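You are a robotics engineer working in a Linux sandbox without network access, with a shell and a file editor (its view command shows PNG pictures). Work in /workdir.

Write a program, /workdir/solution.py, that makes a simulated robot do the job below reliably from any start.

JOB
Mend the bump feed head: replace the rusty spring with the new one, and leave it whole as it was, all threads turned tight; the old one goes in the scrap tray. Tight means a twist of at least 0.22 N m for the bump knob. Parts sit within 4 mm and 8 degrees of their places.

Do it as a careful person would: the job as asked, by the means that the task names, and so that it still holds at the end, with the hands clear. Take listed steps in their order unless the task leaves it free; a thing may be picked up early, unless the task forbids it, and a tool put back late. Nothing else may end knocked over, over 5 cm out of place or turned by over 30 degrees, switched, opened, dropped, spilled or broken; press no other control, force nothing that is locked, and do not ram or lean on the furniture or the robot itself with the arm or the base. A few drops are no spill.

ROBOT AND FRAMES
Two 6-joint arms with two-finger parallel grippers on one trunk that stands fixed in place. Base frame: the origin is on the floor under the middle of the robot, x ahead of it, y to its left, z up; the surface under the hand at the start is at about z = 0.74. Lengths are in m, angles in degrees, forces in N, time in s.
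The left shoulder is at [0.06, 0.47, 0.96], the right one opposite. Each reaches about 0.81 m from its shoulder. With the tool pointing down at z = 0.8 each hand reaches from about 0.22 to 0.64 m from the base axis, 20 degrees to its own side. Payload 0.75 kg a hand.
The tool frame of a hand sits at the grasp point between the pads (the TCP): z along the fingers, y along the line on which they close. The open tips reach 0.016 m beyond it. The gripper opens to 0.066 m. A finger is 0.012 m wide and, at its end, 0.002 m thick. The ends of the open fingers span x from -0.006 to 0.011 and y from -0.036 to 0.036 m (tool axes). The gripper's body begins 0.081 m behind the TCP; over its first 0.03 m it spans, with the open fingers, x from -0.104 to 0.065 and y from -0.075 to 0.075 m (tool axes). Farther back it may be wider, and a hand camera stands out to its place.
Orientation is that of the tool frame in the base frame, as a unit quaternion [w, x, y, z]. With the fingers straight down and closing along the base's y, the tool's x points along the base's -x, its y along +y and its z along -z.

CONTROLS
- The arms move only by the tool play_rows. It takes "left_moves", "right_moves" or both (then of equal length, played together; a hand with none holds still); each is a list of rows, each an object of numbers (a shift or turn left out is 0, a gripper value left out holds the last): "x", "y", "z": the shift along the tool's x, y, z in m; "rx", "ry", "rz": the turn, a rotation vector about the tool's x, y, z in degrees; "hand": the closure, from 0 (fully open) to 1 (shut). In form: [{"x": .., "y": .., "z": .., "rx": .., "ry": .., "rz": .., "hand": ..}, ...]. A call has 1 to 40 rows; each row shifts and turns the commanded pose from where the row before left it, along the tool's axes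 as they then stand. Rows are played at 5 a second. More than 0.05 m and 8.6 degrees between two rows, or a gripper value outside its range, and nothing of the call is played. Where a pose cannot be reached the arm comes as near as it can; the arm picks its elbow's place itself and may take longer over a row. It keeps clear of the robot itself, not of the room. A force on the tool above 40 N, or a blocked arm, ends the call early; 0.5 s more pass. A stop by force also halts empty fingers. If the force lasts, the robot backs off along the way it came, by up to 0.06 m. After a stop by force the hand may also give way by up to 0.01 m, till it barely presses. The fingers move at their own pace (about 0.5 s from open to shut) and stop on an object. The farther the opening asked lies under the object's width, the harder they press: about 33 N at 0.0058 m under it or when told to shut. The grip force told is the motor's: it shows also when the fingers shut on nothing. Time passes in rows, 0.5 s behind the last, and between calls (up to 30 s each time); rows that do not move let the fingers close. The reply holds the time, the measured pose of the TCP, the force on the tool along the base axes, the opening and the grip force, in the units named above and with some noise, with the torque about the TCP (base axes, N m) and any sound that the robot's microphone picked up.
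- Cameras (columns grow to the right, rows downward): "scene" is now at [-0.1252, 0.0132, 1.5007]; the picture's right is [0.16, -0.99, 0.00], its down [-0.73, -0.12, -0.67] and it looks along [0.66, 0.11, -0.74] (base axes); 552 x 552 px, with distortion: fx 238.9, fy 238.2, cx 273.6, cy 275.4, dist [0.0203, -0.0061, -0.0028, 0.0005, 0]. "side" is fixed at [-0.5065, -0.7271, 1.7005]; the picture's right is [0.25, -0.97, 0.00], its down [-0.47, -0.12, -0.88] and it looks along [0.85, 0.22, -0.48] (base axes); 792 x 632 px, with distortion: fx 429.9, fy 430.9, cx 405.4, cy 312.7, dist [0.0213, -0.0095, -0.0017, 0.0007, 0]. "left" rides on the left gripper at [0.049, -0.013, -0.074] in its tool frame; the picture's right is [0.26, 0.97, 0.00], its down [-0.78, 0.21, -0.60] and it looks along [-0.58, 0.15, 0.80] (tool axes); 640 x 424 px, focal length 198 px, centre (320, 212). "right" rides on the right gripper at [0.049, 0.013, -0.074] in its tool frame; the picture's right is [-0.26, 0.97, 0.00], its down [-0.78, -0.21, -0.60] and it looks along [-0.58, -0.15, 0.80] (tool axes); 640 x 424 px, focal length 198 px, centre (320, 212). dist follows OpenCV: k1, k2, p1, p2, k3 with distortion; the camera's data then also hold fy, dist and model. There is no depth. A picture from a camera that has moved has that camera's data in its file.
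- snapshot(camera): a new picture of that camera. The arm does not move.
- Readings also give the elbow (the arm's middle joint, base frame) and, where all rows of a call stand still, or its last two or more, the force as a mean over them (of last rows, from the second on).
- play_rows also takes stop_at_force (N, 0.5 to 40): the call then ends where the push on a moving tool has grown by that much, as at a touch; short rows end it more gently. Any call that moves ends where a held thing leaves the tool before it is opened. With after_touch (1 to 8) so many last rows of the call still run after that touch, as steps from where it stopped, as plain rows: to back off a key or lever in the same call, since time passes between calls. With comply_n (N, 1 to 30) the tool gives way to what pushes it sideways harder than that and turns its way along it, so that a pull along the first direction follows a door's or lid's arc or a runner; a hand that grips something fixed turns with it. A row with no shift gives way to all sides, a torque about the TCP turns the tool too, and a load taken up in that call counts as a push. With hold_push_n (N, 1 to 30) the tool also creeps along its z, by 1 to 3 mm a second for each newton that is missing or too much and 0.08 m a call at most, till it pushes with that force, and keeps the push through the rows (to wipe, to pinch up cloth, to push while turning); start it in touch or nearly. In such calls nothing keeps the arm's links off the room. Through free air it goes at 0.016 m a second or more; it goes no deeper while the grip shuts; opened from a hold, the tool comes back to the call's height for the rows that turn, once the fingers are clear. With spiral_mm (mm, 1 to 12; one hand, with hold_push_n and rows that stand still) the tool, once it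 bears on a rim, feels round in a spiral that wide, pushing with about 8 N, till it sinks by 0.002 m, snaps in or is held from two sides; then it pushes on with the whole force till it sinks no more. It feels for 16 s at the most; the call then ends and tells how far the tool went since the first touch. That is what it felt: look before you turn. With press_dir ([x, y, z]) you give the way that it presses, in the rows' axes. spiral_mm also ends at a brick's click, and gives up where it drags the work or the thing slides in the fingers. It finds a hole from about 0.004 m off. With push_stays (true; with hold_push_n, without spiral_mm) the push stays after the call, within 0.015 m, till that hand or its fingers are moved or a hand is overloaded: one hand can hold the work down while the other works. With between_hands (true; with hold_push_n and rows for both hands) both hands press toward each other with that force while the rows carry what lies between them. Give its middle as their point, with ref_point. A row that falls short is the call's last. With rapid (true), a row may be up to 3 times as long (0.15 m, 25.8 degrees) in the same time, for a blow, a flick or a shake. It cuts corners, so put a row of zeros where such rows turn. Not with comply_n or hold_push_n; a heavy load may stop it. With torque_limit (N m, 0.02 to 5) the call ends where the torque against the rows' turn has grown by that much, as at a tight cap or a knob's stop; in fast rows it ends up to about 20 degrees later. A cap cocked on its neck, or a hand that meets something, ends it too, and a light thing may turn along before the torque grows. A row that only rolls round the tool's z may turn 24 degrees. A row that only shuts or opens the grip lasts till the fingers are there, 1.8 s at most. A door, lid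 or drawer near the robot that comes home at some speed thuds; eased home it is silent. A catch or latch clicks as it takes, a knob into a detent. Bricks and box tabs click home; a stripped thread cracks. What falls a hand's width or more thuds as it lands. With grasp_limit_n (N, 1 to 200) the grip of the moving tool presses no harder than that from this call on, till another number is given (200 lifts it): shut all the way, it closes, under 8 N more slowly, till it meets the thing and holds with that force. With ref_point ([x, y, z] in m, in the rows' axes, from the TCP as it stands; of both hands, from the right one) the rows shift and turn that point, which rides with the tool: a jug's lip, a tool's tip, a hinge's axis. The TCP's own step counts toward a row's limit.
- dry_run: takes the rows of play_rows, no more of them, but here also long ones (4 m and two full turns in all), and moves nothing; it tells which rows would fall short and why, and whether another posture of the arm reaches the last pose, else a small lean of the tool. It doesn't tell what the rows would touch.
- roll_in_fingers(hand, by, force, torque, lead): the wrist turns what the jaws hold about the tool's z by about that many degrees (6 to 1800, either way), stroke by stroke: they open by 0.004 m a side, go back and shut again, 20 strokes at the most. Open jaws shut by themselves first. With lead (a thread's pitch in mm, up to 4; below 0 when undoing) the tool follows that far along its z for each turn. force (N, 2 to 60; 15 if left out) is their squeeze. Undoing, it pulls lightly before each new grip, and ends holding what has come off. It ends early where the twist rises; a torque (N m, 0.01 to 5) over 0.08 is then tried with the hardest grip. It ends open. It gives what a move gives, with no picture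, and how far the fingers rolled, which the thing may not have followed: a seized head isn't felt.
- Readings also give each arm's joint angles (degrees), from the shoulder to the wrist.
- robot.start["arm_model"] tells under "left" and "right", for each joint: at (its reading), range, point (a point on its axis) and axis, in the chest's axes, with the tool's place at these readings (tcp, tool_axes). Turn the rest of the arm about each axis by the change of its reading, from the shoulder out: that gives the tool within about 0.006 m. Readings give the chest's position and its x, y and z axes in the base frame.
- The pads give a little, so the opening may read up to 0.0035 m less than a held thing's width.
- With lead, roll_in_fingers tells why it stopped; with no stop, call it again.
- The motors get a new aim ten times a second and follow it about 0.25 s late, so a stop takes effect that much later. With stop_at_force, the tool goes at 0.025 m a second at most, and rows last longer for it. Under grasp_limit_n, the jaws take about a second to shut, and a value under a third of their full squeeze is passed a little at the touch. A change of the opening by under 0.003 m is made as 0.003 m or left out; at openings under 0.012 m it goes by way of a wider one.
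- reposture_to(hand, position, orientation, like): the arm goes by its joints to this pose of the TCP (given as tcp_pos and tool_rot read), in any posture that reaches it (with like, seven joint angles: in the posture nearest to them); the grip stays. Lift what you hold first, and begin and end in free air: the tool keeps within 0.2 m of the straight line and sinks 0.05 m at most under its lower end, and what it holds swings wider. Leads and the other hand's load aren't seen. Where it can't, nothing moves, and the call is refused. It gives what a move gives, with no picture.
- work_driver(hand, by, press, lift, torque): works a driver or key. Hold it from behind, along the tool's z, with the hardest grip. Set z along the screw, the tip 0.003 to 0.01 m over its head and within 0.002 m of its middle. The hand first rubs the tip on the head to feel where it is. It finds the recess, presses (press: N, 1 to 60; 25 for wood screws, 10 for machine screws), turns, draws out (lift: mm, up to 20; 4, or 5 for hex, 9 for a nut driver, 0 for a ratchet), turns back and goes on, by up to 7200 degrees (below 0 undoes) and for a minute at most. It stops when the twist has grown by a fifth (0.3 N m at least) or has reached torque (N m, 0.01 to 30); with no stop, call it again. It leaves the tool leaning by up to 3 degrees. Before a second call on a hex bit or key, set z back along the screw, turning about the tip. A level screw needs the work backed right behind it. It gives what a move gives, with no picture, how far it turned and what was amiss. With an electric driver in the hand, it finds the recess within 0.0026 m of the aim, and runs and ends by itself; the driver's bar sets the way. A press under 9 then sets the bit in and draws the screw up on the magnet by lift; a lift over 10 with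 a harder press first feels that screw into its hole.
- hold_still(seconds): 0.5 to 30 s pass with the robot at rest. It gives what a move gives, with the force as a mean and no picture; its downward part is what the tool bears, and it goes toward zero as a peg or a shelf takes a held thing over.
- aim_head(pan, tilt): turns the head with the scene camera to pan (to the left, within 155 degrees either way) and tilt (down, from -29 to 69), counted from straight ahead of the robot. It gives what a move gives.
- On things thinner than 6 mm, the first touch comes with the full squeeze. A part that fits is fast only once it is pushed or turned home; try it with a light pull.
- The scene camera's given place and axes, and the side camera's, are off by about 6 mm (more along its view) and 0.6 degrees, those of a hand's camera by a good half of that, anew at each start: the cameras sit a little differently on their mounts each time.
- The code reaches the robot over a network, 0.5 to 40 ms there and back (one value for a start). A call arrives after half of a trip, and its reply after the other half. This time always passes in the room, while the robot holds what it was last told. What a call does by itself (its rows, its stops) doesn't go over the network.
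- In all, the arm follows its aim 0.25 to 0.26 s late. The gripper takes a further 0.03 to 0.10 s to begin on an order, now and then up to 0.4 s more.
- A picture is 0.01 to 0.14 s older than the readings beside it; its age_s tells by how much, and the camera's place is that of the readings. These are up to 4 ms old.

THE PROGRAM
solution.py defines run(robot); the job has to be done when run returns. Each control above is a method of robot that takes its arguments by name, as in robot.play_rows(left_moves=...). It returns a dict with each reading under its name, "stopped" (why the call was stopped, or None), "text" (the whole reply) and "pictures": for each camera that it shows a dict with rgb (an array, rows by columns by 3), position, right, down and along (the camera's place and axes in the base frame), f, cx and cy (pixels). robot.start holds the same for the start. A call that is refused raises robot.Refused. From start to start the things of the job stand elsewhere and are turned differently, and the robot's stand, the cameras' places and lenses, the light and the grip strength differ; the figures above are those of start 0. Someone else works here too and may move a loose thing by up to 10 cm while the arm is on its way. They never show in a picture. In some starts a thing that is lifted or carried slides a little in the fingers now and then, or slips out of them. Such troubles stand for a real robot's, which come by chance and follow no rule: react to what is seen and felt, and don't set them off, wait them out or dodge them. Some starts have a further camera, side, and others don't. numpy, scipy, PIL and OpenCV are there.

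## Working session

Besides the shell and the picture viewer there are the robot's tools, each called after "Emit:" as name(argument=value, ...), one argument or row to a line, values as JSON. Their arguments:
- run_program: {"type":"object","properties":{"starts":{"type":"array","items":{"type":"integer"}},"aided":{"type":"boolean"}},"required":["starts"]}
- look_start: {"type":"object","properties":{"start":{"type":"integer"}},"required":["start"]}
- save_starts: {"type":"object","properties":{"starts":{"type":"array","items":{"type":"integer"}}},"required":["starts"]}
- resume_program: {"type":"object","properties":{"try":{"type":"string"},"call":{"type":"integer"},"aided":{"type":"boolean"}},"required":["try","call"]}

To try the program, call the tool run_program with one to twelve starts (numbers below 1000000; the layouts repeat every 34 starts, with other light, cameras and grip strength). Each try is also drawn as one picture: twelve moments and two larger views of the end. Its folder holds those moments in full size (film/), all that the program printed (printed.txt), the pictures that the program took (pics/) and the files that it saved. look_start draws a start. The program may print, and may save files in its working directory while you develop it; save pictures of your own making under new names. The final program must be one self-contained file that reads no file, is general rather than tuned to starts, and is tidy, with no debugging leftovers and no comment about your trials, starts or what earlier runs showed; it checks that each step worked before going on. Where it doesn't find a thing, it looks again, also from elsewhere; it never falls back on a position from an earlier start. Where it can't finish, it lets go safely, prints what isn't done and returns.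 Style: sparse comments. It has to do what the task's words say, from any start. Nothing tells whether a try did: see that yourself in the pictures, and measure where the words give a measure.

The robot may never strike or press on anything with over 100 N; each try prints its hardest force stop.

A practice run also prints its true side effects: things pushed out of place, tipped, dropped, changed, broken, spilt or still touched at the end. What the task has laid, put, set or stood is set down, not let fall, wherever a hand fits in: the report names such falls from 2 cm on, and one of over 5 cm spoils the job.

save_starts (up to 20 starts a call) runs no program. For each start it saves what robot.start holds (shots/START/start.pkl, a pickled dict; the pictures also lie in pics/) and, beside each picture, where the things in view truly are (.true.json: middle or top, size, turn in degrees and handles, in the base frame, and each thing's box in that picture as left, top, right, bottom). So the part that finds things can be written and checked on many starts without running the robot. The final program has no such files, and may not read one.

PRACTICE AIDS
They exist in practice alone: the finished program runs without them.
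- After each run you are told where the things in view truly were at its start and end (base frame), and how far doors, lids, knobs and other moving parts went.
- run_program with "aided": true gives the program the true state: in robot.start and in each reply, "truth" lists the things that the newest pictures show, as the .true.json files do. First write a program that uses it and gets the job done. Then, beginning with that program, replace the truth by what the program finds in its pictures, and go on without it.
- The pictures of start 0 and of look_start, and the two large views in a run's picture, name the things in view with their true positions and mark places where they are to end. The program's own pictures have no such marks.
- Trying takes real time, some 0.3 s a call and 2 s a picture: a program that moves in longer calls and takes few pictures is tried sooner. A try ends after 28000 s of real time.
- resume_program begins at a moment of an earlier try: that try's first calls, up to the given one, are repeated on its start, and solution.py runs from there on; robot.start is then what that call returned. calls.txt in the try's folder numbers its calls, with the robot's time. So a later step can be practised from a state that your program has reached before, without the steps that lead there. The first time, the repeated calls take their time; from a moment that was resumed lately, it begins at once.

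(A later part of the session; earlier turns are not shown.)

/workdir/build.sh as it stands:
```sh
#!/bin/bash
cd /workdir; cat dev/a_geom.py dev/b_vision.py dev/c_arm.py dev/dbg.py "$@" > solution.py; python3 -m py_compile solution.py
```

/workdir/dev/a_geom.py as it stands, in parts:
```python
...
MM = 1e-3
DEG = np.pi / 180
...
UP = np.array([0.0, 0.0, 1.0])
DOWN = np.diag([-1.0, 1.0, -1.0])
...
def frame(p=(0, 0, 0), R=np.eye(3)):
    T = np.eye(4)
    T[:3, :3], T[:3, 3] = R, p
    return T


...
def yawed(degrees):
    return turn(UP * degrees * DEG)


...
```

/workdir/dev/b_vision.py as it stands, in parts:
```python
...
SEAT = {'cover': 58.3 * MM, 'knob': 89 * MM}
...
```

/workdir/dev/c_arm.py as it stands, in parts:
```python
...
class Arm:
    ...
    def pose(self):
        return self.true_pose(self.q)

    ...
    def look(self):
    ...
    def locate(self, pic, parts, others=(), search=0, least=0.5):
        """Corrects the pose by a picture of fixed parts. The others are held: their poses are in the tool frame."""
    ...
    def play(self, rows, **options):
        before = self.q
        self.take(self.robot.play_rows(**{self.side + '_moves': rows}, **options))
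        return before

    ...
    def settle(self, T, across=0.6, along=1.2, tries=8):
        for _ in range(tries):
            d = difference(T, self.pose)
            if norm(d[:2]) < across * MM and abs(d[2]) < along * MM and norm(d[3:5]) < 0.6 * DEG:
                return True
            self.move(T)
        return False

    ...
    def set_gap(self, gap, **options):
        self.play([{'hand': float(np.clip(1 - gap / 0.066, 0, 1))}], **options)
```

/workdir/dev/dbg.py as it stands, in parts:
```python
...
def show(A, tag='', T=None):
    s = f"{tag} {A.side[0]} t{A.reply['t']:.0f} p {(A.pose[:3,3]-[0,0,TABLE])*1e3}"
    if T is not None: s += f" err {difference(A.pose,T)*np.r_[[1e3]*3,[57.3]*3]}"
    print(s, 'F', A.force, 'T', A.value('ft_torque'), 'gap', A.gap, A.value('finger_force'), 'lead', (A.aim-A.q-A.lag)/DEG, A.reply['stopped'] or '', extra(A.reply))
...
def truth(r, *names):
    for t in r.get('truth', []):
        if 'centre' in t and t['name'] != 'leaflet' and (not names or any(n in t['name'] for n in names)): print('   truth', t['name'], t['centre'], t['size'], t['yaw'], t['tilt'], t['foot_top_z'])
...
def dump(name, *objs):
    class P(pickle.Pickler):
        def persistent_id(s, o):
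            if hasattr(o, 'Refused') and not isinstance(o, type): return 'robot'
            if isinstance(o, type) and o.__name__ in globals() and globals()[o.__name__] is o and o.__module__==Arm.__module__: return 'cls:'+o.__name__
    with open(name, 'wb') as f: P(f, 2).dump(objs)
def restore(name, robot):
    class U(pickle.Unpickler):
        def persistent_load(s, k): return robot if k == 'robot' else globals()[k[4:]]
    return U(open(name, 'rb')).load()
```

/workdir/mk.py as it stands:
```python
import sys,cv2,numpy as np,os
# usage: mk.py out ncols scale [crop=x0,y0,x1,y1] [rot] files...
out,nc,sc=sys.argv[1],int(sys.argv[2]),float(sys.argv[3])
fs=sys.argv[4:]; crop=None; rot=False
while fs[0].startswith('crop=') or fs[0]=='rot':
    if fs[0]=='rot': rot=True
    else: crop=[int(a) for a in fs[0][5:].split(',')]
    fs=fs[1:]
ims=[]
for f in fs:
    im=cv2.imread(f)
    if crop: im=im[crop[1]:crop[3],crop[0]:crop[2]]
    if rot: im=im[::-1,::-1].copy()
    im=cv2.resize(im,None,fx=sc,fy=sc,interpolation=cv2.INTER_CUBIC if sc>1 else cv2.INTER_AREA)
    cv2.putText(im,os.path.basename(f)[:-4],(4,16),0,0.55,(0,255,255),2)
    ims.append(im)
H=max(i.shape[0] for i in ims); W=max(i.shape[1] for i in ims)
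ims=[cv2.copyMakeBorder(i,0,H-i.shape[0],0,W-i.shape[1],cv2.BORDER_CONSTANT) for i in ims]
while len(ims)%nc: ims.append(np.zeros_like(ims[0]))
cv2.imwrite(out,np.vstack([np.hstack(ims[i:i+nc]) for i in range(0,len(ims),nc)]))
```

```bash
cd /workdir && grep -v -E '^(right_|chest|head pan|left_elbow|\{)' runs/007_start0/printed.txt | cut -c1-330; cat runs/007_start0/calls.txt | tail -12
```

```text
[ 47.67 -15.51 -68.19] 0.94383705
go l t4 p [400.13 100.3  187.62] err [ 0.13  0.3  -2.38  0.28  0.12  0.22] F [-8.1  8.3 -1.4] T [0.08, 0.04, 0.05] gap 0.066 0.1 lead [-0.35  0.56 -0.59  0.05 -0.1  -0.4 ]  
slack [0.26 0.5  0.09 0.11 0.29 0.47] lag [ 0.02 -0.54  0.09  0.01 -0.23  0.  ]
go l t10 p [402.09  98.46 170.17] err [ 2.09 -1.54  0.17 -0.31 -0.04  0.22] F [ 8.9 -9.  -0.6] T [0.1, 0.03, -0.1] gap 0.066 0.0 lead [ 0.26 -0.5   0.09  0.02 -0.29  0.44]  
0.7545258 358 [ 2.11  0.12 -0.64  2.57 -1.93 -2.21]
go l t12 p [417.37  80.39 151.08] err [-2.63  0.39  1.08  0.1  -0.11 -0.09] F [-8.7  8.3  0.5] T [-0.03, -0.09, -0.12] gap 0.066 0.2 lead [-0.26  0.5  -0.09  0.11 -0.09  0.38]  
0.7954954 296 [ 0.18 -0.33  0.09  0.12 -0.07 -0.13]
go l t15 p [420.23  79.43 148.91] err [ 0.23 -0.57 -1.09 -0.16  0.08 -0.06] F [-9.2  8.4 -0.9] T [0.0, -0.1, 0.09] gap 0.066 0.0 lead [-0.22  0.43 -0.07 -0.06  0.09 -0.4 ]  
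0.7953081 302 [ 0.07  0.25 -0.08 -0.09  0.02  0.06]
go l t16 p [422.41  78.56 140.71] err [ 2.41 -1.44  0.71 -0.26 -0.22  0.12] F [-0.5  1.   1.3] T [0.13, 0.0, -0.13] gap 0.066 0.0 lead [-0.13  0.35  0.09 -0.07 -0.29  0.46]  
0.76376647 280 [-0.22  0.08  0.02  0.09 -0.   -0.01]
True
grasp l t22 p [420.46  79.66 107.21] err [ 0.46 -0.34  0.21  0.04 -0.06  0.01] F [-1.7  1.  -3.7] T [0.09, 0.13, -0.09] gap 0.066 0.0 lead [-0.26 -0.5   0.09 -0.04 -0.29  0.3 ]  
0.70226234 246 [ 0.15 -0.02 -0.42 -0.   -0.03  0.03]
gap l t23 p [420.98  79.33 107.16] err [ 0.98 -0.67  0.16 -0.06 -0.14  0.05] F [-0.9 -0.4 -3.4] T [0.11, 0.02, -0.02] gap 0.0541 0.0 lead [-0.26 -0.5   0.17 -0.04 -0.31  0.3 ]  
t: 55.3
left_tcp_pos: [0.42, 0.0829, 0.8427]
left_tool_rot: [0.039, 0.909, -0.414, 0.009]
left_contact_force: [4.0, -6.1, 4.2]
left_mean force: [4.62, -6.09, 3.88]
left_ft_torque: [0.21, 0.04, -0.13]
left_finger_gap: 0.0462
left_finger_force: 32.8
left_joint angles: [45.7, 40.4, 0.0, 70.8, 4.1, 66.3, 175.1]
heard: pop
fingers rolled: -151.0
strokes: 3
stopped: the grip shut on nothing
roll l t55 p [421.17  82.42 100.94] err [  1.17   2.42  -6.06  -1.01   2.89 173.3 ] F [ 4.  -6.1  4.2] T [0.21, 0.04, -0.13] gap 0.0462 32.8 lead [   0.26    0.83   -3.6    -0.93    4.01 -172.1 ] the grip shut on nothing ['heard: pop', 'fingers rolled: -151.0', 'strokes: 3', 'stopped: the grip shut on nothing']
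   truth new spring [0.308, 0.045, 0.753] [0.024, 0.024, 0.026] 14.0 0 [0.74, 0.766]
   truth head cover [0.419, 0.08, 0.812] [0.109, 0.109, 0.027] -88.0 1 [0.798, 0.826]
   truth bump knob [0.42, 0.08, 0.841] [0.046, 0.046, 0.023] 57.0 0 [0.83, 0.853]
   truth scrap tray [0.44, -0.17, 0.751] [0.13, 0.1, 0.022] -90.0 0 [0.74, 0.762]
t: 57.4
left_tcp_pos: [0.4199, 0.0829, 0.8428]
left_tool_rot: [0.039, 0.909, -0.414, 0.009]
left_contact_force: [4.3, -5.7, 3.3]
left_mean force: [4.39, -6.08, 3.4]
left_ft_torque: [0.2, 0.07, -0.04]
left_finger_gap: 0.046
left_finger_force: 32.6
left_joint angles: [45.7, 40.3, 0.0, 70.8, 4.1, 66.2, 175.1]
fingers rolled: 0.0
strokes: 0
stopped: the jaws are shut, and hold nothing
roll l t57 p [421.13  82.35 101.08] err [  1.13   2.35  -5.92  -1.07   2.96 173.29] F [ 4.3 -5.7  3.3] T [0.2, 0.07, -0.04] gap 0.046 32.6 lead [   0.26    0.88   -3.66   -0.93    4.08 -172.1 ] the jaws are shut, and hold nothing ['fingers rolled: 0.0', 'strokes: 0', 'stopped: the jaws are shut, and hold nothing']
   truth new spring [0.308, 0.045, 0.753] [0.024, 0.024, 0.026] 14.0 0 [0.74, 0.766]
   truth head cover [0.419, 0.08, 0.812] [0.109, 0.109, 0.027] -88.0 1 [0.798, 0.826]
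   truth bump knob [0.42, 0.08, 0.841] [0.046, 0.046, 0.023] 57.0 0 [0.83, 0.853]
   truth scrap tray [0.44, -0.17, 0.751] [0.13, 0.1, 0.022] -90.0 0 [0.74, 0.762]
t: 59.4
left_tcp_pos: [0.4199, 0.083, 0.8428]
left_tool_rot: [0.039, 0.909, -0.414, 0.01]
left_contact_force: [2.5, -5.3, 3.3]
left_mean force: [3.8, -5.67, 3.25]
left_ft_torque: [0.15, 0.04, -0.08]
left_finger_gap: 0.046
left_finger_force: 32.5
left_joint angles: [45.7, 40.3, 0.0, 70.9, 4.1, 66.2, 175.1]
fingers rolled: 0.0
strokes: 0
stopped: the jaws are shut, and hold nothing
roll l t59 p [421.08  82.51 101.06] err [  1.08   2.51  -5.94  -1.07   2.95 173.3 ] F [ 2.5 -5.3  3.3] T [0.15, 0.04, -0.08] gap 0.046 32.5 lead [   0.26    0.91   -3.71   -0.93    4.11 -172.1 ] the jaws are shut, and hold nothing ['fingers rolled: 0.0', 'strokes: 0', 'stopped: the jaws are shut, and hold nothing']
   truth new spring [0.308, 0.045, 0.753] [0.024, 0.024, 0.026] 14.0 0 [0.74, 0.766]
   truth head cover [0.419, 0.08, 0.812] [0.109, 0.109, 0.027] -88.0 1 [0.798, 0.826]
   truth bump knob [0.42, 0.08, 0.841] [0.046, 0.046, 0.023] 57.0 0 [0.83, 0.853]
   truth scrap tray [0.44, -0.17, 0.751] [0.13, 0.1, 0.022] -90.0 0 [0.74, 0.762]
19 20.3 s play_rows
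20 21.0 s play_rows
21 21.7 s play_rows
22 22.5 s play_rows
23 22.5 s snapshot
24 23.4 s play_rows
25 55.3 s roll_in_fingers
26 55.3 s snapshot
27 57.4 s roll_in_fingers
28 57.4 s snapshot
29 59.4 s roll_in_fingers
30 59.4 s snapshot
```

View /workdir/runs/007_start0/film.png

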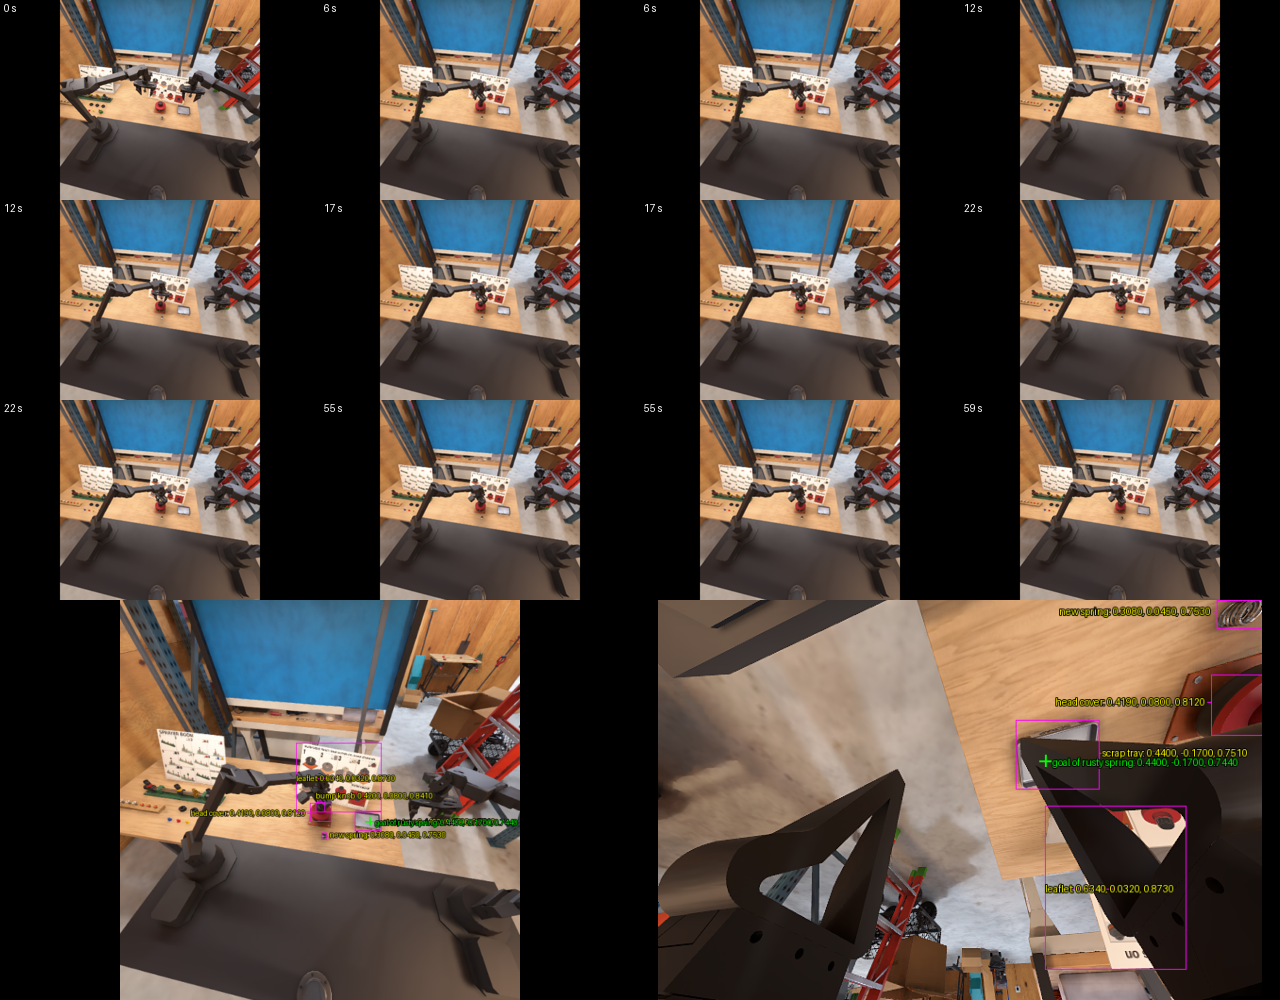

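```bash
cd /workdir && ls runs/007_start0/pics runs/007_start0/film && python3 mk.py v/m.png 2 1.2 runs/007_start0/pics/023_left.png runs/007_start0/pics/026_left.png
```

```text
runs/007_start0/film:
00_0s.png
01_6s.png
02_6s.png
03_12s.png
04_12s.png
05_17s.png
06_17s.png
07_22s.png
08_22s.png
09_55s.png
10_55s.png
11_59s.png

runs/007_start0/pics:
000_left.json
000_left.png
000_right.json
000_right.png
000_scene.json
000_scene.png
000_side.json
000_side.png
009_left.json
009_left.png
012_left.json
012_left.png
014_left.json
014_left.png
016_left.json
016_left.png
027_left.json
027_left.png
031_left.json
031_left.png
033_left.json
033_left.png
035_left.json
035_left.png[ WARN:0@0.008] global loadsave.cpp:275 findDecoder imread_('runs/007_start0/pics/023_left.png'): can't open/read file: check file path/integrity
Traceback (most recent call last):
  File "/workdir/mk.py", line 14, in <module>
    im=cv2.resize(im,None,fx=sc,fy=sc,interpolation=cv2.INTER_CUBIC if sc>1 else cv2.INTER_AREA)
cv2.error: OpenCV(4.12.0) /io/opencv/modules/imgproc/src/resize.cpp:4208: error: (-215:Assertion failed) !ssize.empty() in function 'resize'
```

View /workdir/v/m.png

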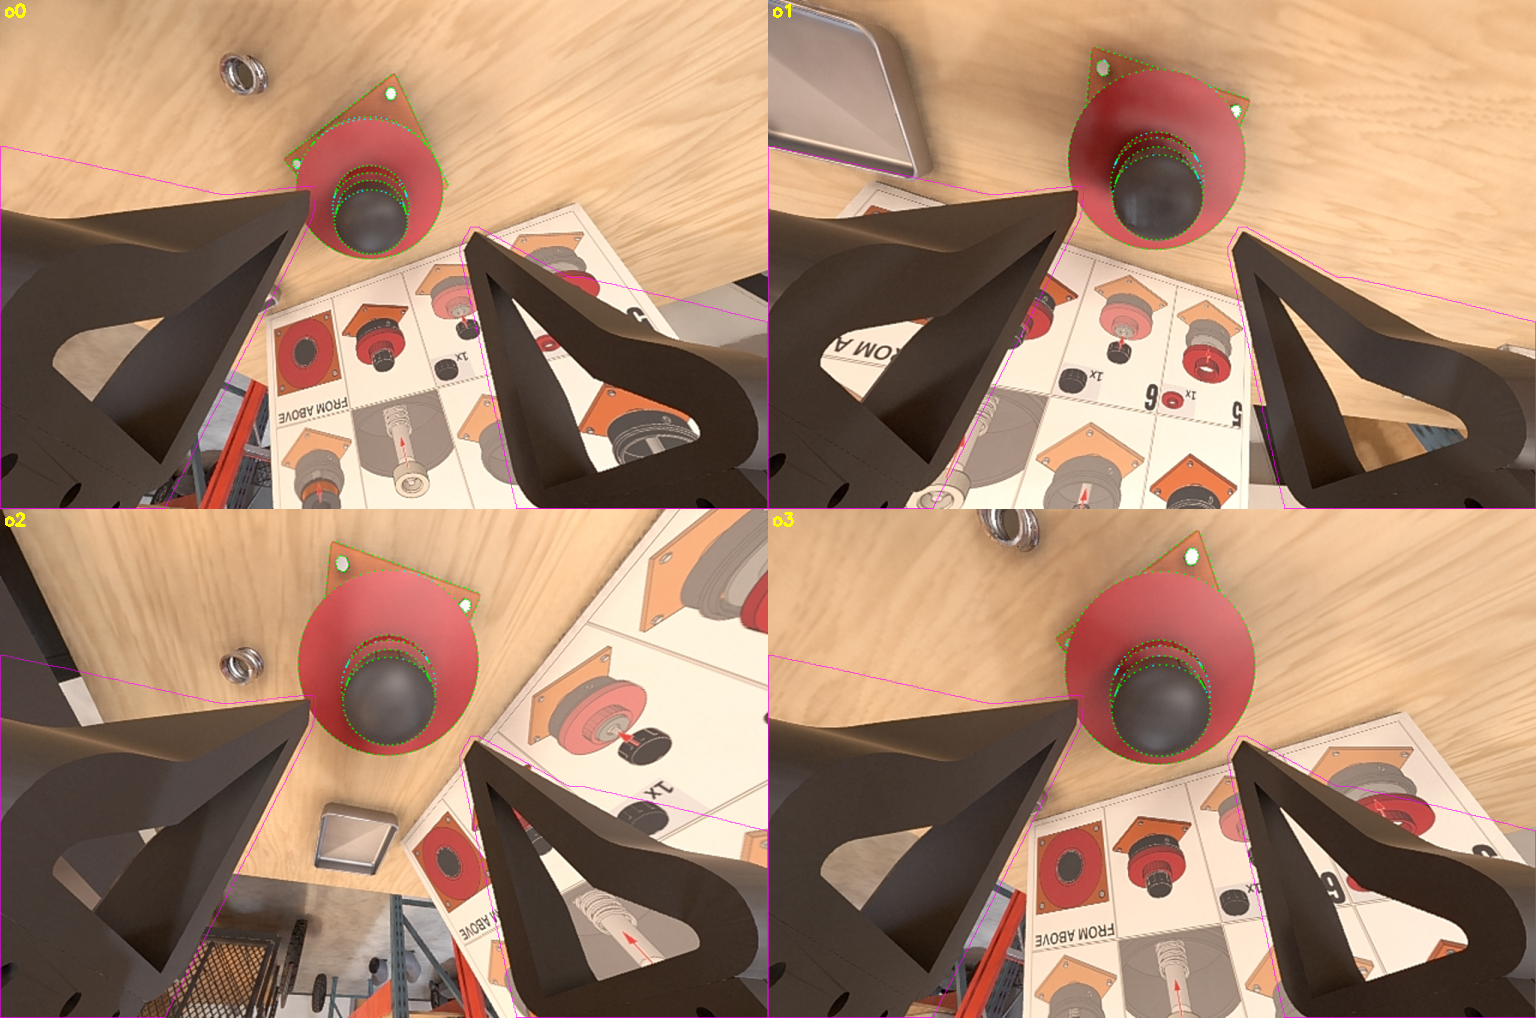

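```bash
cd /workdir && python3 mk.py v/m.png 2 1.2 runs/007_start0/pics/027_left.png runs/007_start0/pics/031_left.png
```

```text
(no output)
```

View /workdir/v/m.png

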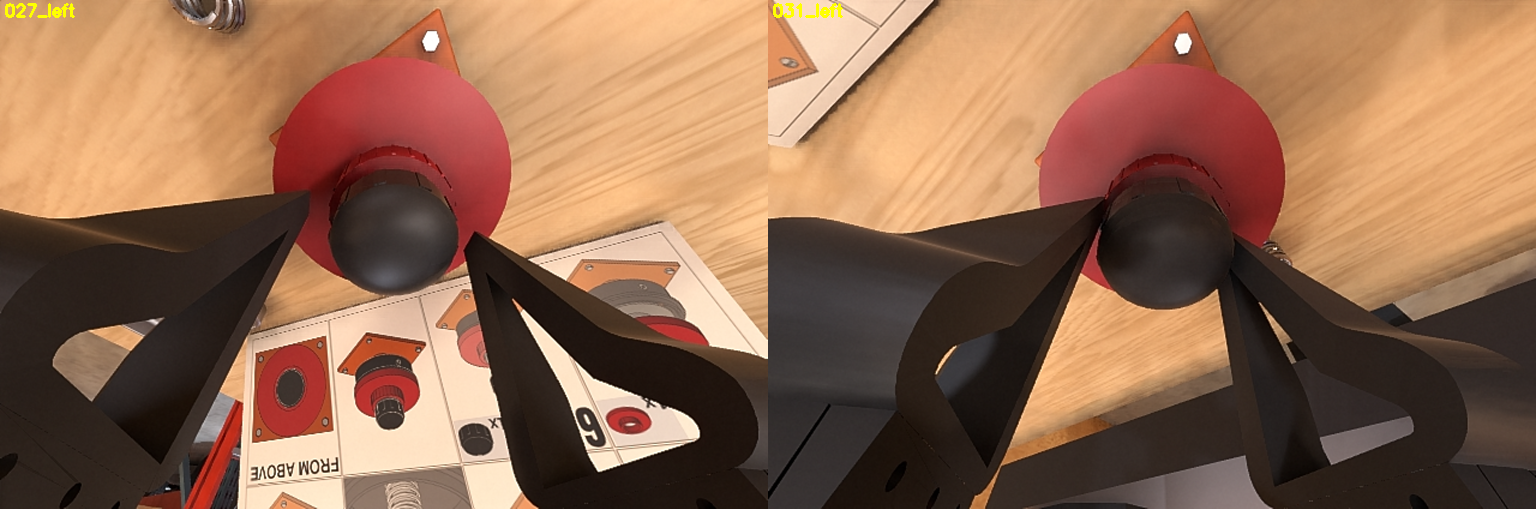

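```bash
cd /workdir
cat > dev/ex6.py <<'EOF'

def stack(H, names): return [('housing',H)]+[(n,H@frame(UP*SEAT[n])) for n in names]
def spin(A, deg, rate=12, **o):
    n=int(abs(deg)/rate)+1
    A.play([{'rz':-deg/n}]*n, **o); A.aim=A.aim+np.r_[0,0,0,0,0,deg*DEG]
def run(robot):
    L,R,H=restore('/workdir/runs/007_start0/state0.pkl',robot)
    at=lambda z,x=0,y=0,yaw=-45: frame(H[:3,3]+np.array([x,y,z])*MM,yawed(yaw)@DOWN)
    print(L.kin.axes[5], L.q/DEG)
    L.set_gap(0.066)
    for stroke in range(4):
        spin(L,-150-L.q[5]/DEG,22); show(L,'back'); print(L.q/DEG)
        yaw=np.arctan2(-L.pose[1,0],-L.pose[0,0])/DEG
        pic=L.look(); f=L.locate(pic,stack(H,['cover'])); print(f.quality,f.count,f.x*np.r_[[1e3]*3,[57.3]*3])
        T=at(108+stroke,yaw=yaw)
        print(L.settle(T,0.8,1.2)); show(L,'grasp',T)
        L.set_gap(0); show(L,'shut',T)
        for k in range(10):
            spin(L,30,6 if k==0 else 12); show(L,f'spin{k}',T)
        truth(robot.snapshot(camera='left'),'knob','cover')
        L.set_gap(0.066); show(L,'open',T)
        truth(robot.snapshot(camera='left'),'knob','cover')
        dump(f'state{stroke}.pkl',L,R,H)
EOF
./build.sh dev/ex6.py
```

```text
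(no output)
```

Emit:
resume_program(
  try="007_start0",
  call=24,
  aided=true,
)

```text
start 0: the program ran to its end; ended at 107 s after 84 calls; force stops 0; side effects: none; picture: runs/008_start0/film.png
truly, at the start (base frame, m): new spring middle [0.308, 0.045, 0.753], turned 14.0 degrees; head cover middle [0.42, 0.08, 0.812], turned -90.0 degrees; bump knob middle [0.42, 0.08, 0.841], turned -90.0 degrees; scrap tray top [0.44, -0.17, 0.744], turned -90.0 degrees; scrap tray middle [0.44, -0.17, 0.751], turned -90.0 degrees; leaflet middle [0.634, 0.032, 0.873], turned -99.0 degrees
truly, at the end (base frame, m): new spring middle [0.308, 0.045, 0.753], turned 14.0 degrees; head cover middle [0.42, 0.08, 0.812], turned -90.0 degrees; bump knob middle [0.42, 0.08, 0.845], turned 28.0 degrees; scrap tray top [0.44, -0.17, 0.744], turned -90.0 degrees; leaflet middle [0.634, 0.032, 0.873], turned -99.0 degrees; scrap tray middle [0.44, -0.17, 0.751], turned -90.0 degrees
 F [-6.1  6.3 -2.2] T [-0.2, -0.21, -0.12] gap 0.0435 32.8 lead [-0.23 -0.5  -0.03 -0.04 -0.23  0.17]  
spin0 l t96 p [420.21  80.48 110.66] err [ 0.21  0.48 -0.34 -0.05 -0.14 29.99] F [-0.6  0.2 -0.7] T [-0.01, -0.08, -0.11] gap 0.0435 32.6 lead [-0.23 -0.5  -0.01 -0.04 -0.21  0.27]  
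spin1 l t97 p [420.17  80.31 110.72] err [ 0.17  0.31 -0.28 -0.27 -0.2  59.8 ] F [ 2.6 -3.5 -0.3] T [0.47, 0.32, -0.15] gap 0.0435 33.3 lead [-0.24 -0.49 -0.02 -0.04 -0.13  0.47]  
spin2 l t99 p [420.18  80.24 110.9 ] err [ 0.18  0.24 -0.1  -0.45 -0.09 89.89] F [ 2.5 -1.7  0.1] T [0.16, 0.57, -0.14] gap 0.0435 33.1 lead [-0.18 -0.47 -0.01 -0.16 -0.12  0.47]  
spin3 l t100 p [420.28  80.05 111.01] err [  0.28   0.05   0.01  -0.58  -0.08 119.7 ] F [ 2.8 -1.5 -0.8] T [0.13, 0.34, -0.13] gap 0.0435 33.7 lead [-0.17 -0.49  0.05 -0.15 -0.15  0.67]  
spin4 l t101 p [420.51  80.07 111.13] err [  0.51   0.07   0.13  -0.77  -0.16 149.77] F [ 2.5 -2.9  0.2] T [0.15, 0.19, -0.09] gap 0.0435 33.3 lead [-0.17 -0.49  0.05 -0.05 -0.15  0.57]  
spin5 l t102 p [420.78  80.23 111.28] err [  0.78   0.23   0.28  -0.98  -0.27 179.54] F [ 1.4 -1.6 -0.1] T [0.46, -0.03, -0.09] gap 0.0435 33.1 lead [-0.17 -0.49  0.08  0.05 -0.22  0.77]  
spin6 l t103 p [420.86  80.31 111.35] err [   0.86    0.31    0.35    0.83    0.19 -150.18] F [-1.3  0.5  0.4] T [0.54, 0.01, -0.11] gap 0.0435 32.6 lead [-0.16 -0.47  0.06  0.05 -0.25  0.47]  
spin7 l t104 p [420.91  80.47 111.46] err [   0.91    0.47    0.46    0.68    0.16 -120.47] F [-0.3  0.3  0.4] T [0.44, 0.16, -0.16] gap 0.0435 32.4 lead [-0.16 -0.47  0.08  0.05 -0.34  0.77]  
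spin8 l t105 p [420.78  80.77 111.44] err [  0.78   0.77   0.44   0.47   0.19 -90.32] F [-1.2  1.5  0. ] T [0.16, 0.17, -0.17] gap 0.0435 32.7 lead [-0.13 -0.47  0.08 -0.04 -0.44  0.67]  
spin9 l t106 p [420.66  80.86 111.54] err [  0.66   0.86   0.54   0.31   0.22 -59.97] F [-0.3  0.3  0. ] T [0.07, 0.04, -0.13] gap 0.0435 33.1 lead [-0.12 -0.49  0.15 -0.13 -0.55  0.37]  
   truth head cover [0.42, 0.08, 0.812] [0.109, 0.109, 0.027] -90.0 0 [0.798, 0.825]
   truth bump knob [0.42, 0.08, 0.845] [0.046, 0.046, 0.023] 28.0 0 [0.833, 0.857]
open l t107 p [420.88  80.72 112.02] err [  0.88   0.72   1.02   0.28   0.13 -59.77] F [-2.1  3.6 -2.8] T [-0.09, 0.02, -0.07] gap 0.066 0.0 lead [-0.11 -0.44  0.16 -0.13 -0.52  0.17]  
   truth head cover [0.42, 0.08, 0.812] [0.109, 0.109, 0.027] -90.0 0 [0.798, 0.825]
   truth bump knob [0.42, 0.08, 0.845] [0.046, 0.046, 0.023] 28.0 0 [0.834, 0.857]
```

```bash
cd /workdir; ls runs; cat runs/008*/printed.txt | cut -c1-260
```

```text
003_start0
004_start0
005_start0
006_start0
007_start0
008_start0
[ 0.01 -0.02  1.  ] [46.19 41.69 67.01  3.2  70.61  2.7 ]
back l t26 p [422.44  78.77 108.08] F [-0.4 -0.3 -3.5] T [-0.11, -0.01, 0.11] gap 0.066 0.1 lead [-0.2  -0.42  0.2  -0.05  0.03 -0.8 ]  
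[  46.13   41.61   66.97    3.21   70.28 -148.9 ]
0.6545328 227 [ 0.62  0.09 -0.29  0.05  0.16  0.14]
True
grasp l t31 p [419.8   79.69 106.88] err [-0.2  -0.31 -1.12 -0.07  0.03  0.2 ] F [-7.9  7.1 -0.3] T [-0.05, -0.03, 0.05] gap 0.066 0.1 lead [-0.26  0.38 -0.09 -0.11 -0.1  -0.3 ]  
shut l t33 p [420.76  80.81 106.92] err [ 0.76  0.81 -1.08  0.04 -0.    0.08] F [-1.5  0.8  2.2] T [0.17, 0.07, 0.06] gap 0.0435 32.7 lead [-0.14  0.38 -0.07 -0.01 -0.18 -0.1 ]  
spin0 l t34 p [420.6   80.72 107.  ] err [ 0.6   0.72 -1.    0.05  0.01 29.27] F [-3.9  2.5  2.6] T [0.5, 0.08, -0.15] gap 0.0435 33.0 lead [-0.15  0.28  0.13 -0.01 -0.39  0.7 ]  
spin1 l t36 p [420.46  80.67 107.09] err [ 0.46  0.67 -0.91 -0.05 -0.05 59.38] F [-6.6  5.9  0.5] T [0.41, 0.36, -0.17] gap 0.0435 33.0 lead [-0.16  0.29  0.13 -0.01 -0.39  0.6 ]  
spin2 l t37 p [420.39  80.56 107.1 ] err [ 0.39  0.56 -0.9  -0.16 -0.12 89.28] F [-5.1  5.6  0.8] T [0.26, 0.52, -0.18] gap 0.0435 33.2 lead [-0.16  0.29  0.13 -0.01 -0.38  0.7 ]  
spin3 l t38 p [420.46  80.46 107.25] err [  0.46   0.46  -0.75  -0.21  -0.2  119.39] F [-5.7  6.1  0.2] T [0.05, 0.28, -0.17] gap 0.0435 32.7 lead [-0.15  0.26  0.22 -0.01 -0.48  0.6 ]  
spin4 l t39 p [420.65  80.24 107.32] err [  0.65   0.24  -0.68  -0.41  -0.24 149.3 ] F [-2.5  1.8  2.4] T [0.02, 0.2, -0.19] gap 0.0435 32.9 lead [-0.14  0.27  0.2  -0.01 -0.4   0.7 ]  
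spin5 l t40 p [420.68  80.23 107.44] err [  0.68   0.23  -0.56  -0.38  -0.27 179.36] F [-4.3  4.4  0.4] T [0.09, 0.1, -0.12] gap 0.0435 33.7 lead [-0.1   0.27  0.23 -0.09 -0.48  0.7 ]  
spin6 l t41 p [421.04  80.36 107.53] err [   1.04    0.36   -0.47    0.33    0.25 -150.61] F [-5.6  5.4  0.7] T [-0.14, 0.06, -0.14] gap 0.0435 32.8 lead [-0.06  0.28  0.23 -0.11 -0.48  0.7 ]  
spin7 l t42 p [421.05  80.47 107.65] err [   1.05    0.47   -0.35    0.26    0.31 -120.42] F [-5.2  4.7  0.9] T [-0.1, 0.04, -0.13] gap 0.0435 32.8 lead [-0.07  0.28  0.26 -0.12 -0.56  0.5 ]  
spin8 l t43 p [421.19  80.5  107.73] err [  1.19   0.5   -0.27   0.23   0.3  -90.62] F [-3.9  2.8  1.9] T [0.09, 0.19, -0.18] gap 0.0435 33.3 lead [-0.07  0.26  0.3  -0.12 -0.6   0.7 ]  
spin9 l t44 p [421.15  80.67 107.85] err [  1.15   0.67  -0.15   0.2    0.32 -60.62] F [-0.3  0.8  4. ] T [0.17, 0.45, -0.13] gap 0.0435 33.2 lead [-0.07  0.26  0.33 -0.12 -0.67  0.7 ]  
   truth head cover [0.42, 0.08, 0.812] [0.109, 0.109, 0.027] -90.0 0 [0.798, 0.825]
   truth bump knob [0.42, 0.08, 0.842] [0.046, 0.046, 0.023] -151.0 0 [0.83, 0.853]
open l t45 p [422.21  79.33 107.74] err [  2.21  -0.67  -0.26   0.05  -0.17 -60.53] F [-0.4 -0.1  1.7] T [0.03, 0.07, -0.08] gap 0.066 0.1 lead [-0.08  0.25  0.33 -0.12 -0.17  0.6 ]  
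   truth head cover [0.42, 0.08, 0.812] [0.109, 0.109, 0.027] -90.0 0 [0.798, 0.825]
   truth bump knob [0.42, 0.08, 0.842] [0.046, 0.046, 0.023] -151.0 0 [0.83, 0.853]
back l t49 p [422.12  80.86 107.56] F [-5.3  3.9  0.1] T [-0.04, -0.08, 0.06] gap 0.066 0.1 lead [-0.06  0.27  0.26  0.09 -0.35 -0.7 ]  
[  46.2    41.39   67.46    2.8    70.27 -148.7 ]
0.6424111 222 [ 0.27 -0.05 -0.13  0.01  0.05  0.07]
True
grasp l t52 p [419.44  79.72 109.28] err [-0.56 -0.28  0.28  0.05  0.01  0.05] F [ 4.8 -5.6 -3.1] T [0.03, -0.06, -0.12] gap 0.066 0.0 lead [-0.26 -0.48  0.09  0.11 -0.29  0.29]  
shut l t53 p [420.59  80.64 109.41] err [ 0.59  0.64  0.41 -0.1  -0.22  0.16] F [ 5.2 -6.6 -0.7] T [0.7, -0.2, 0.05] gap 0.0435 32.9 lead [-0.13 -0.29 -0.23  0.19  0.1   0.29]  
spin0 l t55 p [420.33  80.6  109.49] err [ 0.33  0.6   0.49 -0.25 -0.24 30.03] F [ 5.2 -6.6 -0.4] T [0.84, 0.38, -0.14] gap 0.0435 32.8 lead [-0.16 -0.29 -0.23  0.22  0.1   0.39]  
spin1 l t56 p [420.24  80.5  109.5 ] err [ 0.24  0.5   0.5  -0.43 -0.23 59.83] F [ 4.8 -5.2 -0.2] T [0.77, 0.46, -0.14] gap 0.0435 32.4 lead [-0.16 -0.29 -0.21  0.21  0.11  0.59]  
spin2 l t57 p [420.38  80.35 109.54] err [ 0.38  0.35  0.54 -0.67  0.01 89.69] F [ 3.6 -4.4  0.4] T [0.4, 0.4, -0.17] gap 0.0437 33.0 lead [-0.07 -0.28 -0.23  0.01  0.19  0.89]  
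spin3 l t58 p [420.42  80.24 109.65] err [  0.42   0.24   0.65  -0.78   0.09 119.8 ] F [ 3.2 -3.5 -0.8] T [0.31, -0.06, -0.2] gap 0.0437 32.6 lead [-0.06 -0.27 -0.22  0.01  0.2   0.79]  
spin4 l t59 p [420.5   80.26 109.66] err [  0.5    0.26   0.66  -0.91   0.07 149.85] F [ 7.2 -5.9  0.1] T [0.45, -0.18, -0.08] gap 0.0435 32.7 lead [-0.08 -0.27 -0.23  0.11  0.19  0.69]  
spin5 l t60 p [420.64  80.25 109.75] err [  0.64   0.25   0.75  -0.99   0.17 179.87] F [ 2.  -3.2  0.5] T [0.57, -0.42, -0.14] gap 0.0435 32.8 lead [-0.06 -0.26 -0.23  0.11  0.18  0.69]  
spin6 l t62 p [420.64  80.39 109.98] err [   0.64    0.39    0.98    0.82   -0.11 -150.31] F [ 4.1 -5.9 -0.2] T [0.68, -0.06, -0.18] gap 0.0435 33.1 lead [-0.09 -0.23 -0.24  0.2   0.1   0.79]  
spin7 l t63 p [420.85  80.46 110.05] err [   0.85    0.46    1.05    0.49   -0.2  -120.12] F [ 6.5 -7.3  0.5] T [0.58, 0.34, -0.16] gap 0.0435 32.9 lead [-0.04 -0.22 -0.25  0.09  0.1   0.69]  
spin8 l t64 p [420.89  80.52 110.19] err [  0.89   0.52   1.19   0.11  -0.23 -90.11] F [ 3.7 -5.5  0.6] T [0.16, -0.19, -0.15] gap 0.0435 33.2 lead [ 0.02 -0.18 -0.29 -0.09  0.13  0.79]  
spin9 l t65 p [420.89  80.63 110.27] err [  0.89   0.63   1.27   0.03  -0.2  -60.17] F [-2.4  2.  -0.6] T [0.11, -0.57, -0.11] gap 0.0435 32.8 lead [-0.02 -0.17 -0.29 -0.01  0.12  0.79]  
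   truth head cover [0.42, 0.08, 0.812] [0.109, 0.109, 0.027] -90.0 0 [0.798, 0.825]
   truth bump knob [0.42, 0.08, 0.843] [0.046, 0.046, 0.023] 149.0 0 [0.831, 0.854]
open l t66 p [421.12  80.08 111.46] err [  1.12   0.08   2.46  -0.07  -0.2  -59.73] F [ 3.  -3.  -2.2] T [0.03, 0.1, -0.09] gap 0.066 0.1 lead [-0.01 -0.18 -0.03 -0.1  -0.11  0.39]  
   truth head cover [0.42, 0.08, 0.812] [0.109, 0.109, 0.027] -90.0 0 [0.798, 0.825]
   truth bump knob [0.42, 0.08, 0.843] [0.046, 0.046, 0.023] 149.0 0 [0.831, 0.854]
back l t69 p [421.7   79.75 111.59] F [ 4.8 -6.1 -2.6] T [-0.02, -0.09, 0.07] gap 0.066 0.0 lead [ 0.03 -0.12 -0.11 -0.19  0.23 -0.31]  
[  46.17   40.73   67.88    3.19   69.87 -149.3 ]
0.62939507 224 [ 0.23  0.02 -0.04  0.04 -0.01  0.15]
True
grasp l t71 p [420.22  80.36 110.36] err [ 0.22  0.36  0.36 -0.2  -0.02  0.16] F [-7.   9.4  1.4] T [0.07, 0.07, -0.11] gap 0.066 0.1 lead [ 0.26  0.5  -0.09 -0.11 -0.18  0.45]  
shut l t72 p [421.03  80.62 110.53] err [ 1.03  0.62  0.53 -0.1  -0.19  0.1 ] F [-5.5  7.8  2.3] T [-0.15, 0.05, -0.11] gap 0.0435 33.1 lead [ 0.27  0.47 -0.01  0.09 -0.19  0.45]  
spin0 l t74 p [420.86  80.94 110.66] err [ 0.86  0.94  0.66 -0.12 -0.31 30.1 ] F [0.  1.5 1.9] T [0.3, 0.39, -0.1] gap 0.0435 33.0 lead [ 0.22  0.48  0.01  0.27 -0.27  0.35]  
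spin1 l t75 p [420.67  80.9  110.74] err [ 0.67  0.9   0.74 -0.16 -0.34 59.48] F [-4.5  4.9  2.9] T [0.49, 0.37, -0.13] gap 0.0435 33.1 lead [ 0.21  0.39  0.2   0.3  -0.49  0.95]  
spin2 l t76 p [420.63  80.86 110.75] err [ 0.63  0.86  0.75 -0.35 -0.35 89.71] F [ 2.6 -0.1  5.3] T [0.46, 0.64, -0.16] gap 0.0435 33.4 lead [ 0.23  0.38  0.2   0.27 -0.48  0.75]  
spin3 l t78 p [420.46  80.71 110.82] err [  0.46   0.71   0.82  -0.5   -0.28 119.67] F [-1.9  5.4  5.1] T [0.11, 0.17, -0.15] gap 0.0435 32.8 lead [ 0.25  0.39  0.2   0.18 -0.49  0.85]  
spin4 l t79 p [420.34  80.6  110.96] err [  0.34   0.6    0.96  -0.61  -0.33 149.56] F [-3.8  6.2  4.7] T [0.12, -0.06, -0.18] gap 0.0435 32.7 lead [ 0.25  0.39  0.23  0.18 -0.57  0.95]  
spin5 l t80 p [420.38  80.41 111.05] err [  0.38   0.41   1.05  -0.79  -0.35 179.76] F [-0.7  1.9  6.7] T [0.37, 0.19, -0.14] gap 0.0435 32.8 lead [ 0.24  0.4   0.23  0.18 -0.57  0.75]  
spin6 l t81 p [420.65  80.29 110.99] err [   0.65    0.29    0.99    0.72    0.23 -150.26] F [-0.5  2.1  5.5] T [0.56, 0.14, -0.11] gap 0.0435 32.9 lead [ 0.25  0.39  0.24  0.18 -0.55  0.75]  
spin7 l t82 p [420.74  80.23 110.99] err [   0.74    0.23    0.99    0.6     0.15 -120.16] F [-3.5  4.9  4. ] T [0.51, 0.31, -0.14] gap 0.0435 32.5 lead [ 0.24  0.39  0.24  0.18 -0.55  0.65]  
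spin8 l t83 p [420.99  80.18 111.09] err [  0.99   0.18   1.09   0.49   0.06 -90.17] F [-2.   4.6  3.7] T [0.37, 0.45, -0.18] gap 0.0435 33.2 lead [ 0.24  0.37  0.3   0.18 -0.58  0.65]  
spin9 l t84 p [421.18  80.29 111.17] err [  1.18   0.29   1.17   0.27   0.   -60.1 ] F [-2.5  4.9  4.7] T [0.2, 0.36, -0.16] gap 0.0435 33.7 lead [ 0.28  0.37  0.31  0.09 -0.57  0.65]  
   truth head cover [0.42, 0.08, 0.812] [0.109, 0.109, 0.027] -90.0 0 [0.798, 0.825]
   truth bump knob [0.42, 0.08, 0.844] [0.046, 0.046, 0.023] 88.0 0 [0.832, 0.856]
open l t85 p [421.54  78.73 111.24] err [  1.54  -1.27   1.24   0.15  -0.4  -60.09] F [-1.6  2.7  1. ] T [0.06, 0.03, -0.11] gap 0.066 0.1 lead [ 0.19  0.38  0.31  0.1  -0.18  0.55]  
   truth head cover [0.42, 0.08, 0.812] [0.109, 0.109, 0.027] -90.0 0 [0.798, 0.825]
   truth bump knob [0.42, 0.08, 0.844] [0.046, 0.046, 0.023] 88.0 0 [0.832, 0.855]
back l t89 p [422.2   77.9  111.13] F [ 2.2 -2.3  0.9] T [-0.01, 0.12, 0.11] gap 0.066 0.0 lead [ 0.14  0.37  0.3   0.18  0.22 -0.35]  
[  46.42   40.99   67.51    2.81   69.81 -149.1 ]
0.61602443 224 [ 0.1  -0.08  0.18  0.    0.02 -0.04]
True
grasp l t93 p [419.63  80.7  110.28] err [-0.37  0.7  -0.72  0.2   0.02 -0.24] F [-1.   1.6 -2.7] T [0.04, 0.09, -0.08] gap 0.066 0.1 lead [-0.26 -0.5  -0.09 -0.05 -0.29  0.47]  
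shut l t94 p [420.27  80.57 110.56] err [ 0.27  0.57 -0.44  0.12 -0.07  0.1 ] F [-6.1  6.3 -2.2] T [-0.2, -0.21, -0.12] gap 0.0435 32.8 lead [-0.23 -0.5  -0.03 -0.04 -0.23  0.17]  
spin0 l t96 p [420.21  80.48 110.66] err [ 0.21  0.48 -0.34 -0.05 -0.14 29.99] F [-0.6  0.2 -0.7] T [-0.01, -0.08, -0.11] gap 0.0435 32.6 lead [-0.23 -0.5  -0.01 -0.04 -0.21  0.27]  
spin1 l t97 p [420.17  80.31 110.72] err [ 0.17  0.31 -0.28 -0.27 -0.2  59.8 ] F [ 2.6 -3.5 -0.3] T [0.47, 0.32, -0.15] gap 0.0435 33.3 lead [-0.24 -0.49 -0.02 -0.04 -0.13  0.47]  
spin2 l t99 p [420.18  80.24 110.9 ] err [ 0.18  0.24 -0.1  -0.45 -0.09 89.89] F [ 2.5 -1.7  0.1] T [0.16, 0.57, -0.14] gap 0.0435 33.1 lead [-0.18 -0.47 -0.01 -0.16 -0.12  0.47]  
spin3 l t100 p [420.28  80.05 111.01] err [  0.28   0.05   0.01  -0.58  -0.08 119.7 ] F [ 2.8 -1.5 -0.8] T [0.13, 0.34, -0.13] gap 0.0435 33.7 lead [-0.17 -0.49  0.05 -0.15 -0.15  0.67]  
spin4 l t101 p [420.51  80.07 111.13] err [  0.51   0.07   0.13  -0.77  -0.16 149.77] F [ 2.5 -2.9  0.2] T [0.15, 0.19, -0.09] gap 0.0435 33.3 lead [-0.17 -0.49  0.05 -0.05 -0.15  0.57]  
spin5 l t102 p [420.78  80.23 111.28] err [  0.78   0.23   0.28  -0.98  -0.27 179.54] F [ 1.4 -1.6 -0.1] T [0.46, -0.03, -0.09] gap 0.0435 33.1 lead [-0.17 -0.49  0.08  0.05 -0.22  0.77]  
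spin6 l t103 p [420.86  80.31 111.35] err [   0.86    0.31    0.35    0.83    0.19 -150.18] F [-1.3  0.5  0.4] T [0.54, 0.01, -0.11] gap 0.0435 32.6 lead [-0.16 -0.47  0.06  0.05 -0.25  0.47]  
spin7 l t104 p [420.91  80.47 111.46] err [   0.91    0.47    0.46    0.68    0.16 -120.47] F [-0.3  0.3  0.4] T [0.44, 0.16, -0.16] gap 0.0435 32.4 lead [-0.16 -0.47  0.08  0.05 -0.34  0.77]  
spin8 l t105 p [420.78  80.77 111.44] err [  0.78   0.77   0.44   0.47   0.19 -90.32] F [-1.2  1.5  0. ] T [0.16, 0.17, -0.17] gap 0.0435 32.7 lead [-0.13 -0.47  0.08 -0.04 -0.44  0.67]  
spin9 l t106 p [420.66  80.86 111.54] err [  0.66   0.86   0.54   0.31   0.22 -59.97] F [-0.3  0.3  0. ] T [0.07, 0.04, -0.13] gap 0.0435 33.1 lead [-0.12 -0.49  0.15 -0.13 -0.55  0.37]  
   truth head cover [0.42, 0.08, 0.812] [0.109, 0.109, 0.027] -90.0 0 [0.798, 0.825]
   truth bump knob [0.42, 0.08, 0.845] [0.046, 0.046, 0.023] 28.0 0 [0.833, 0.857]
open l t107 p [420.88  80.72 112.02] err [  0.88   0.72   1.02   0.28   0.13 -59.77] F [-2.1  3.6 -2.8] T [-0.09, 0.02, -0.07] gap 0.066 0.0 lead [-0.11 -0.44  0.16 -0.13 -0.52  0.17]  
   truth head cover [0.42, 0.08, 0.812] [0.109, 0.109, 0.027] -90.0 0 [0.798, 0.825]
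   truth bump knob [0.42, 0.08, 0.845] [0.046, 0.046, 0.023] 28.0 0 [0.834, 0.857]
```

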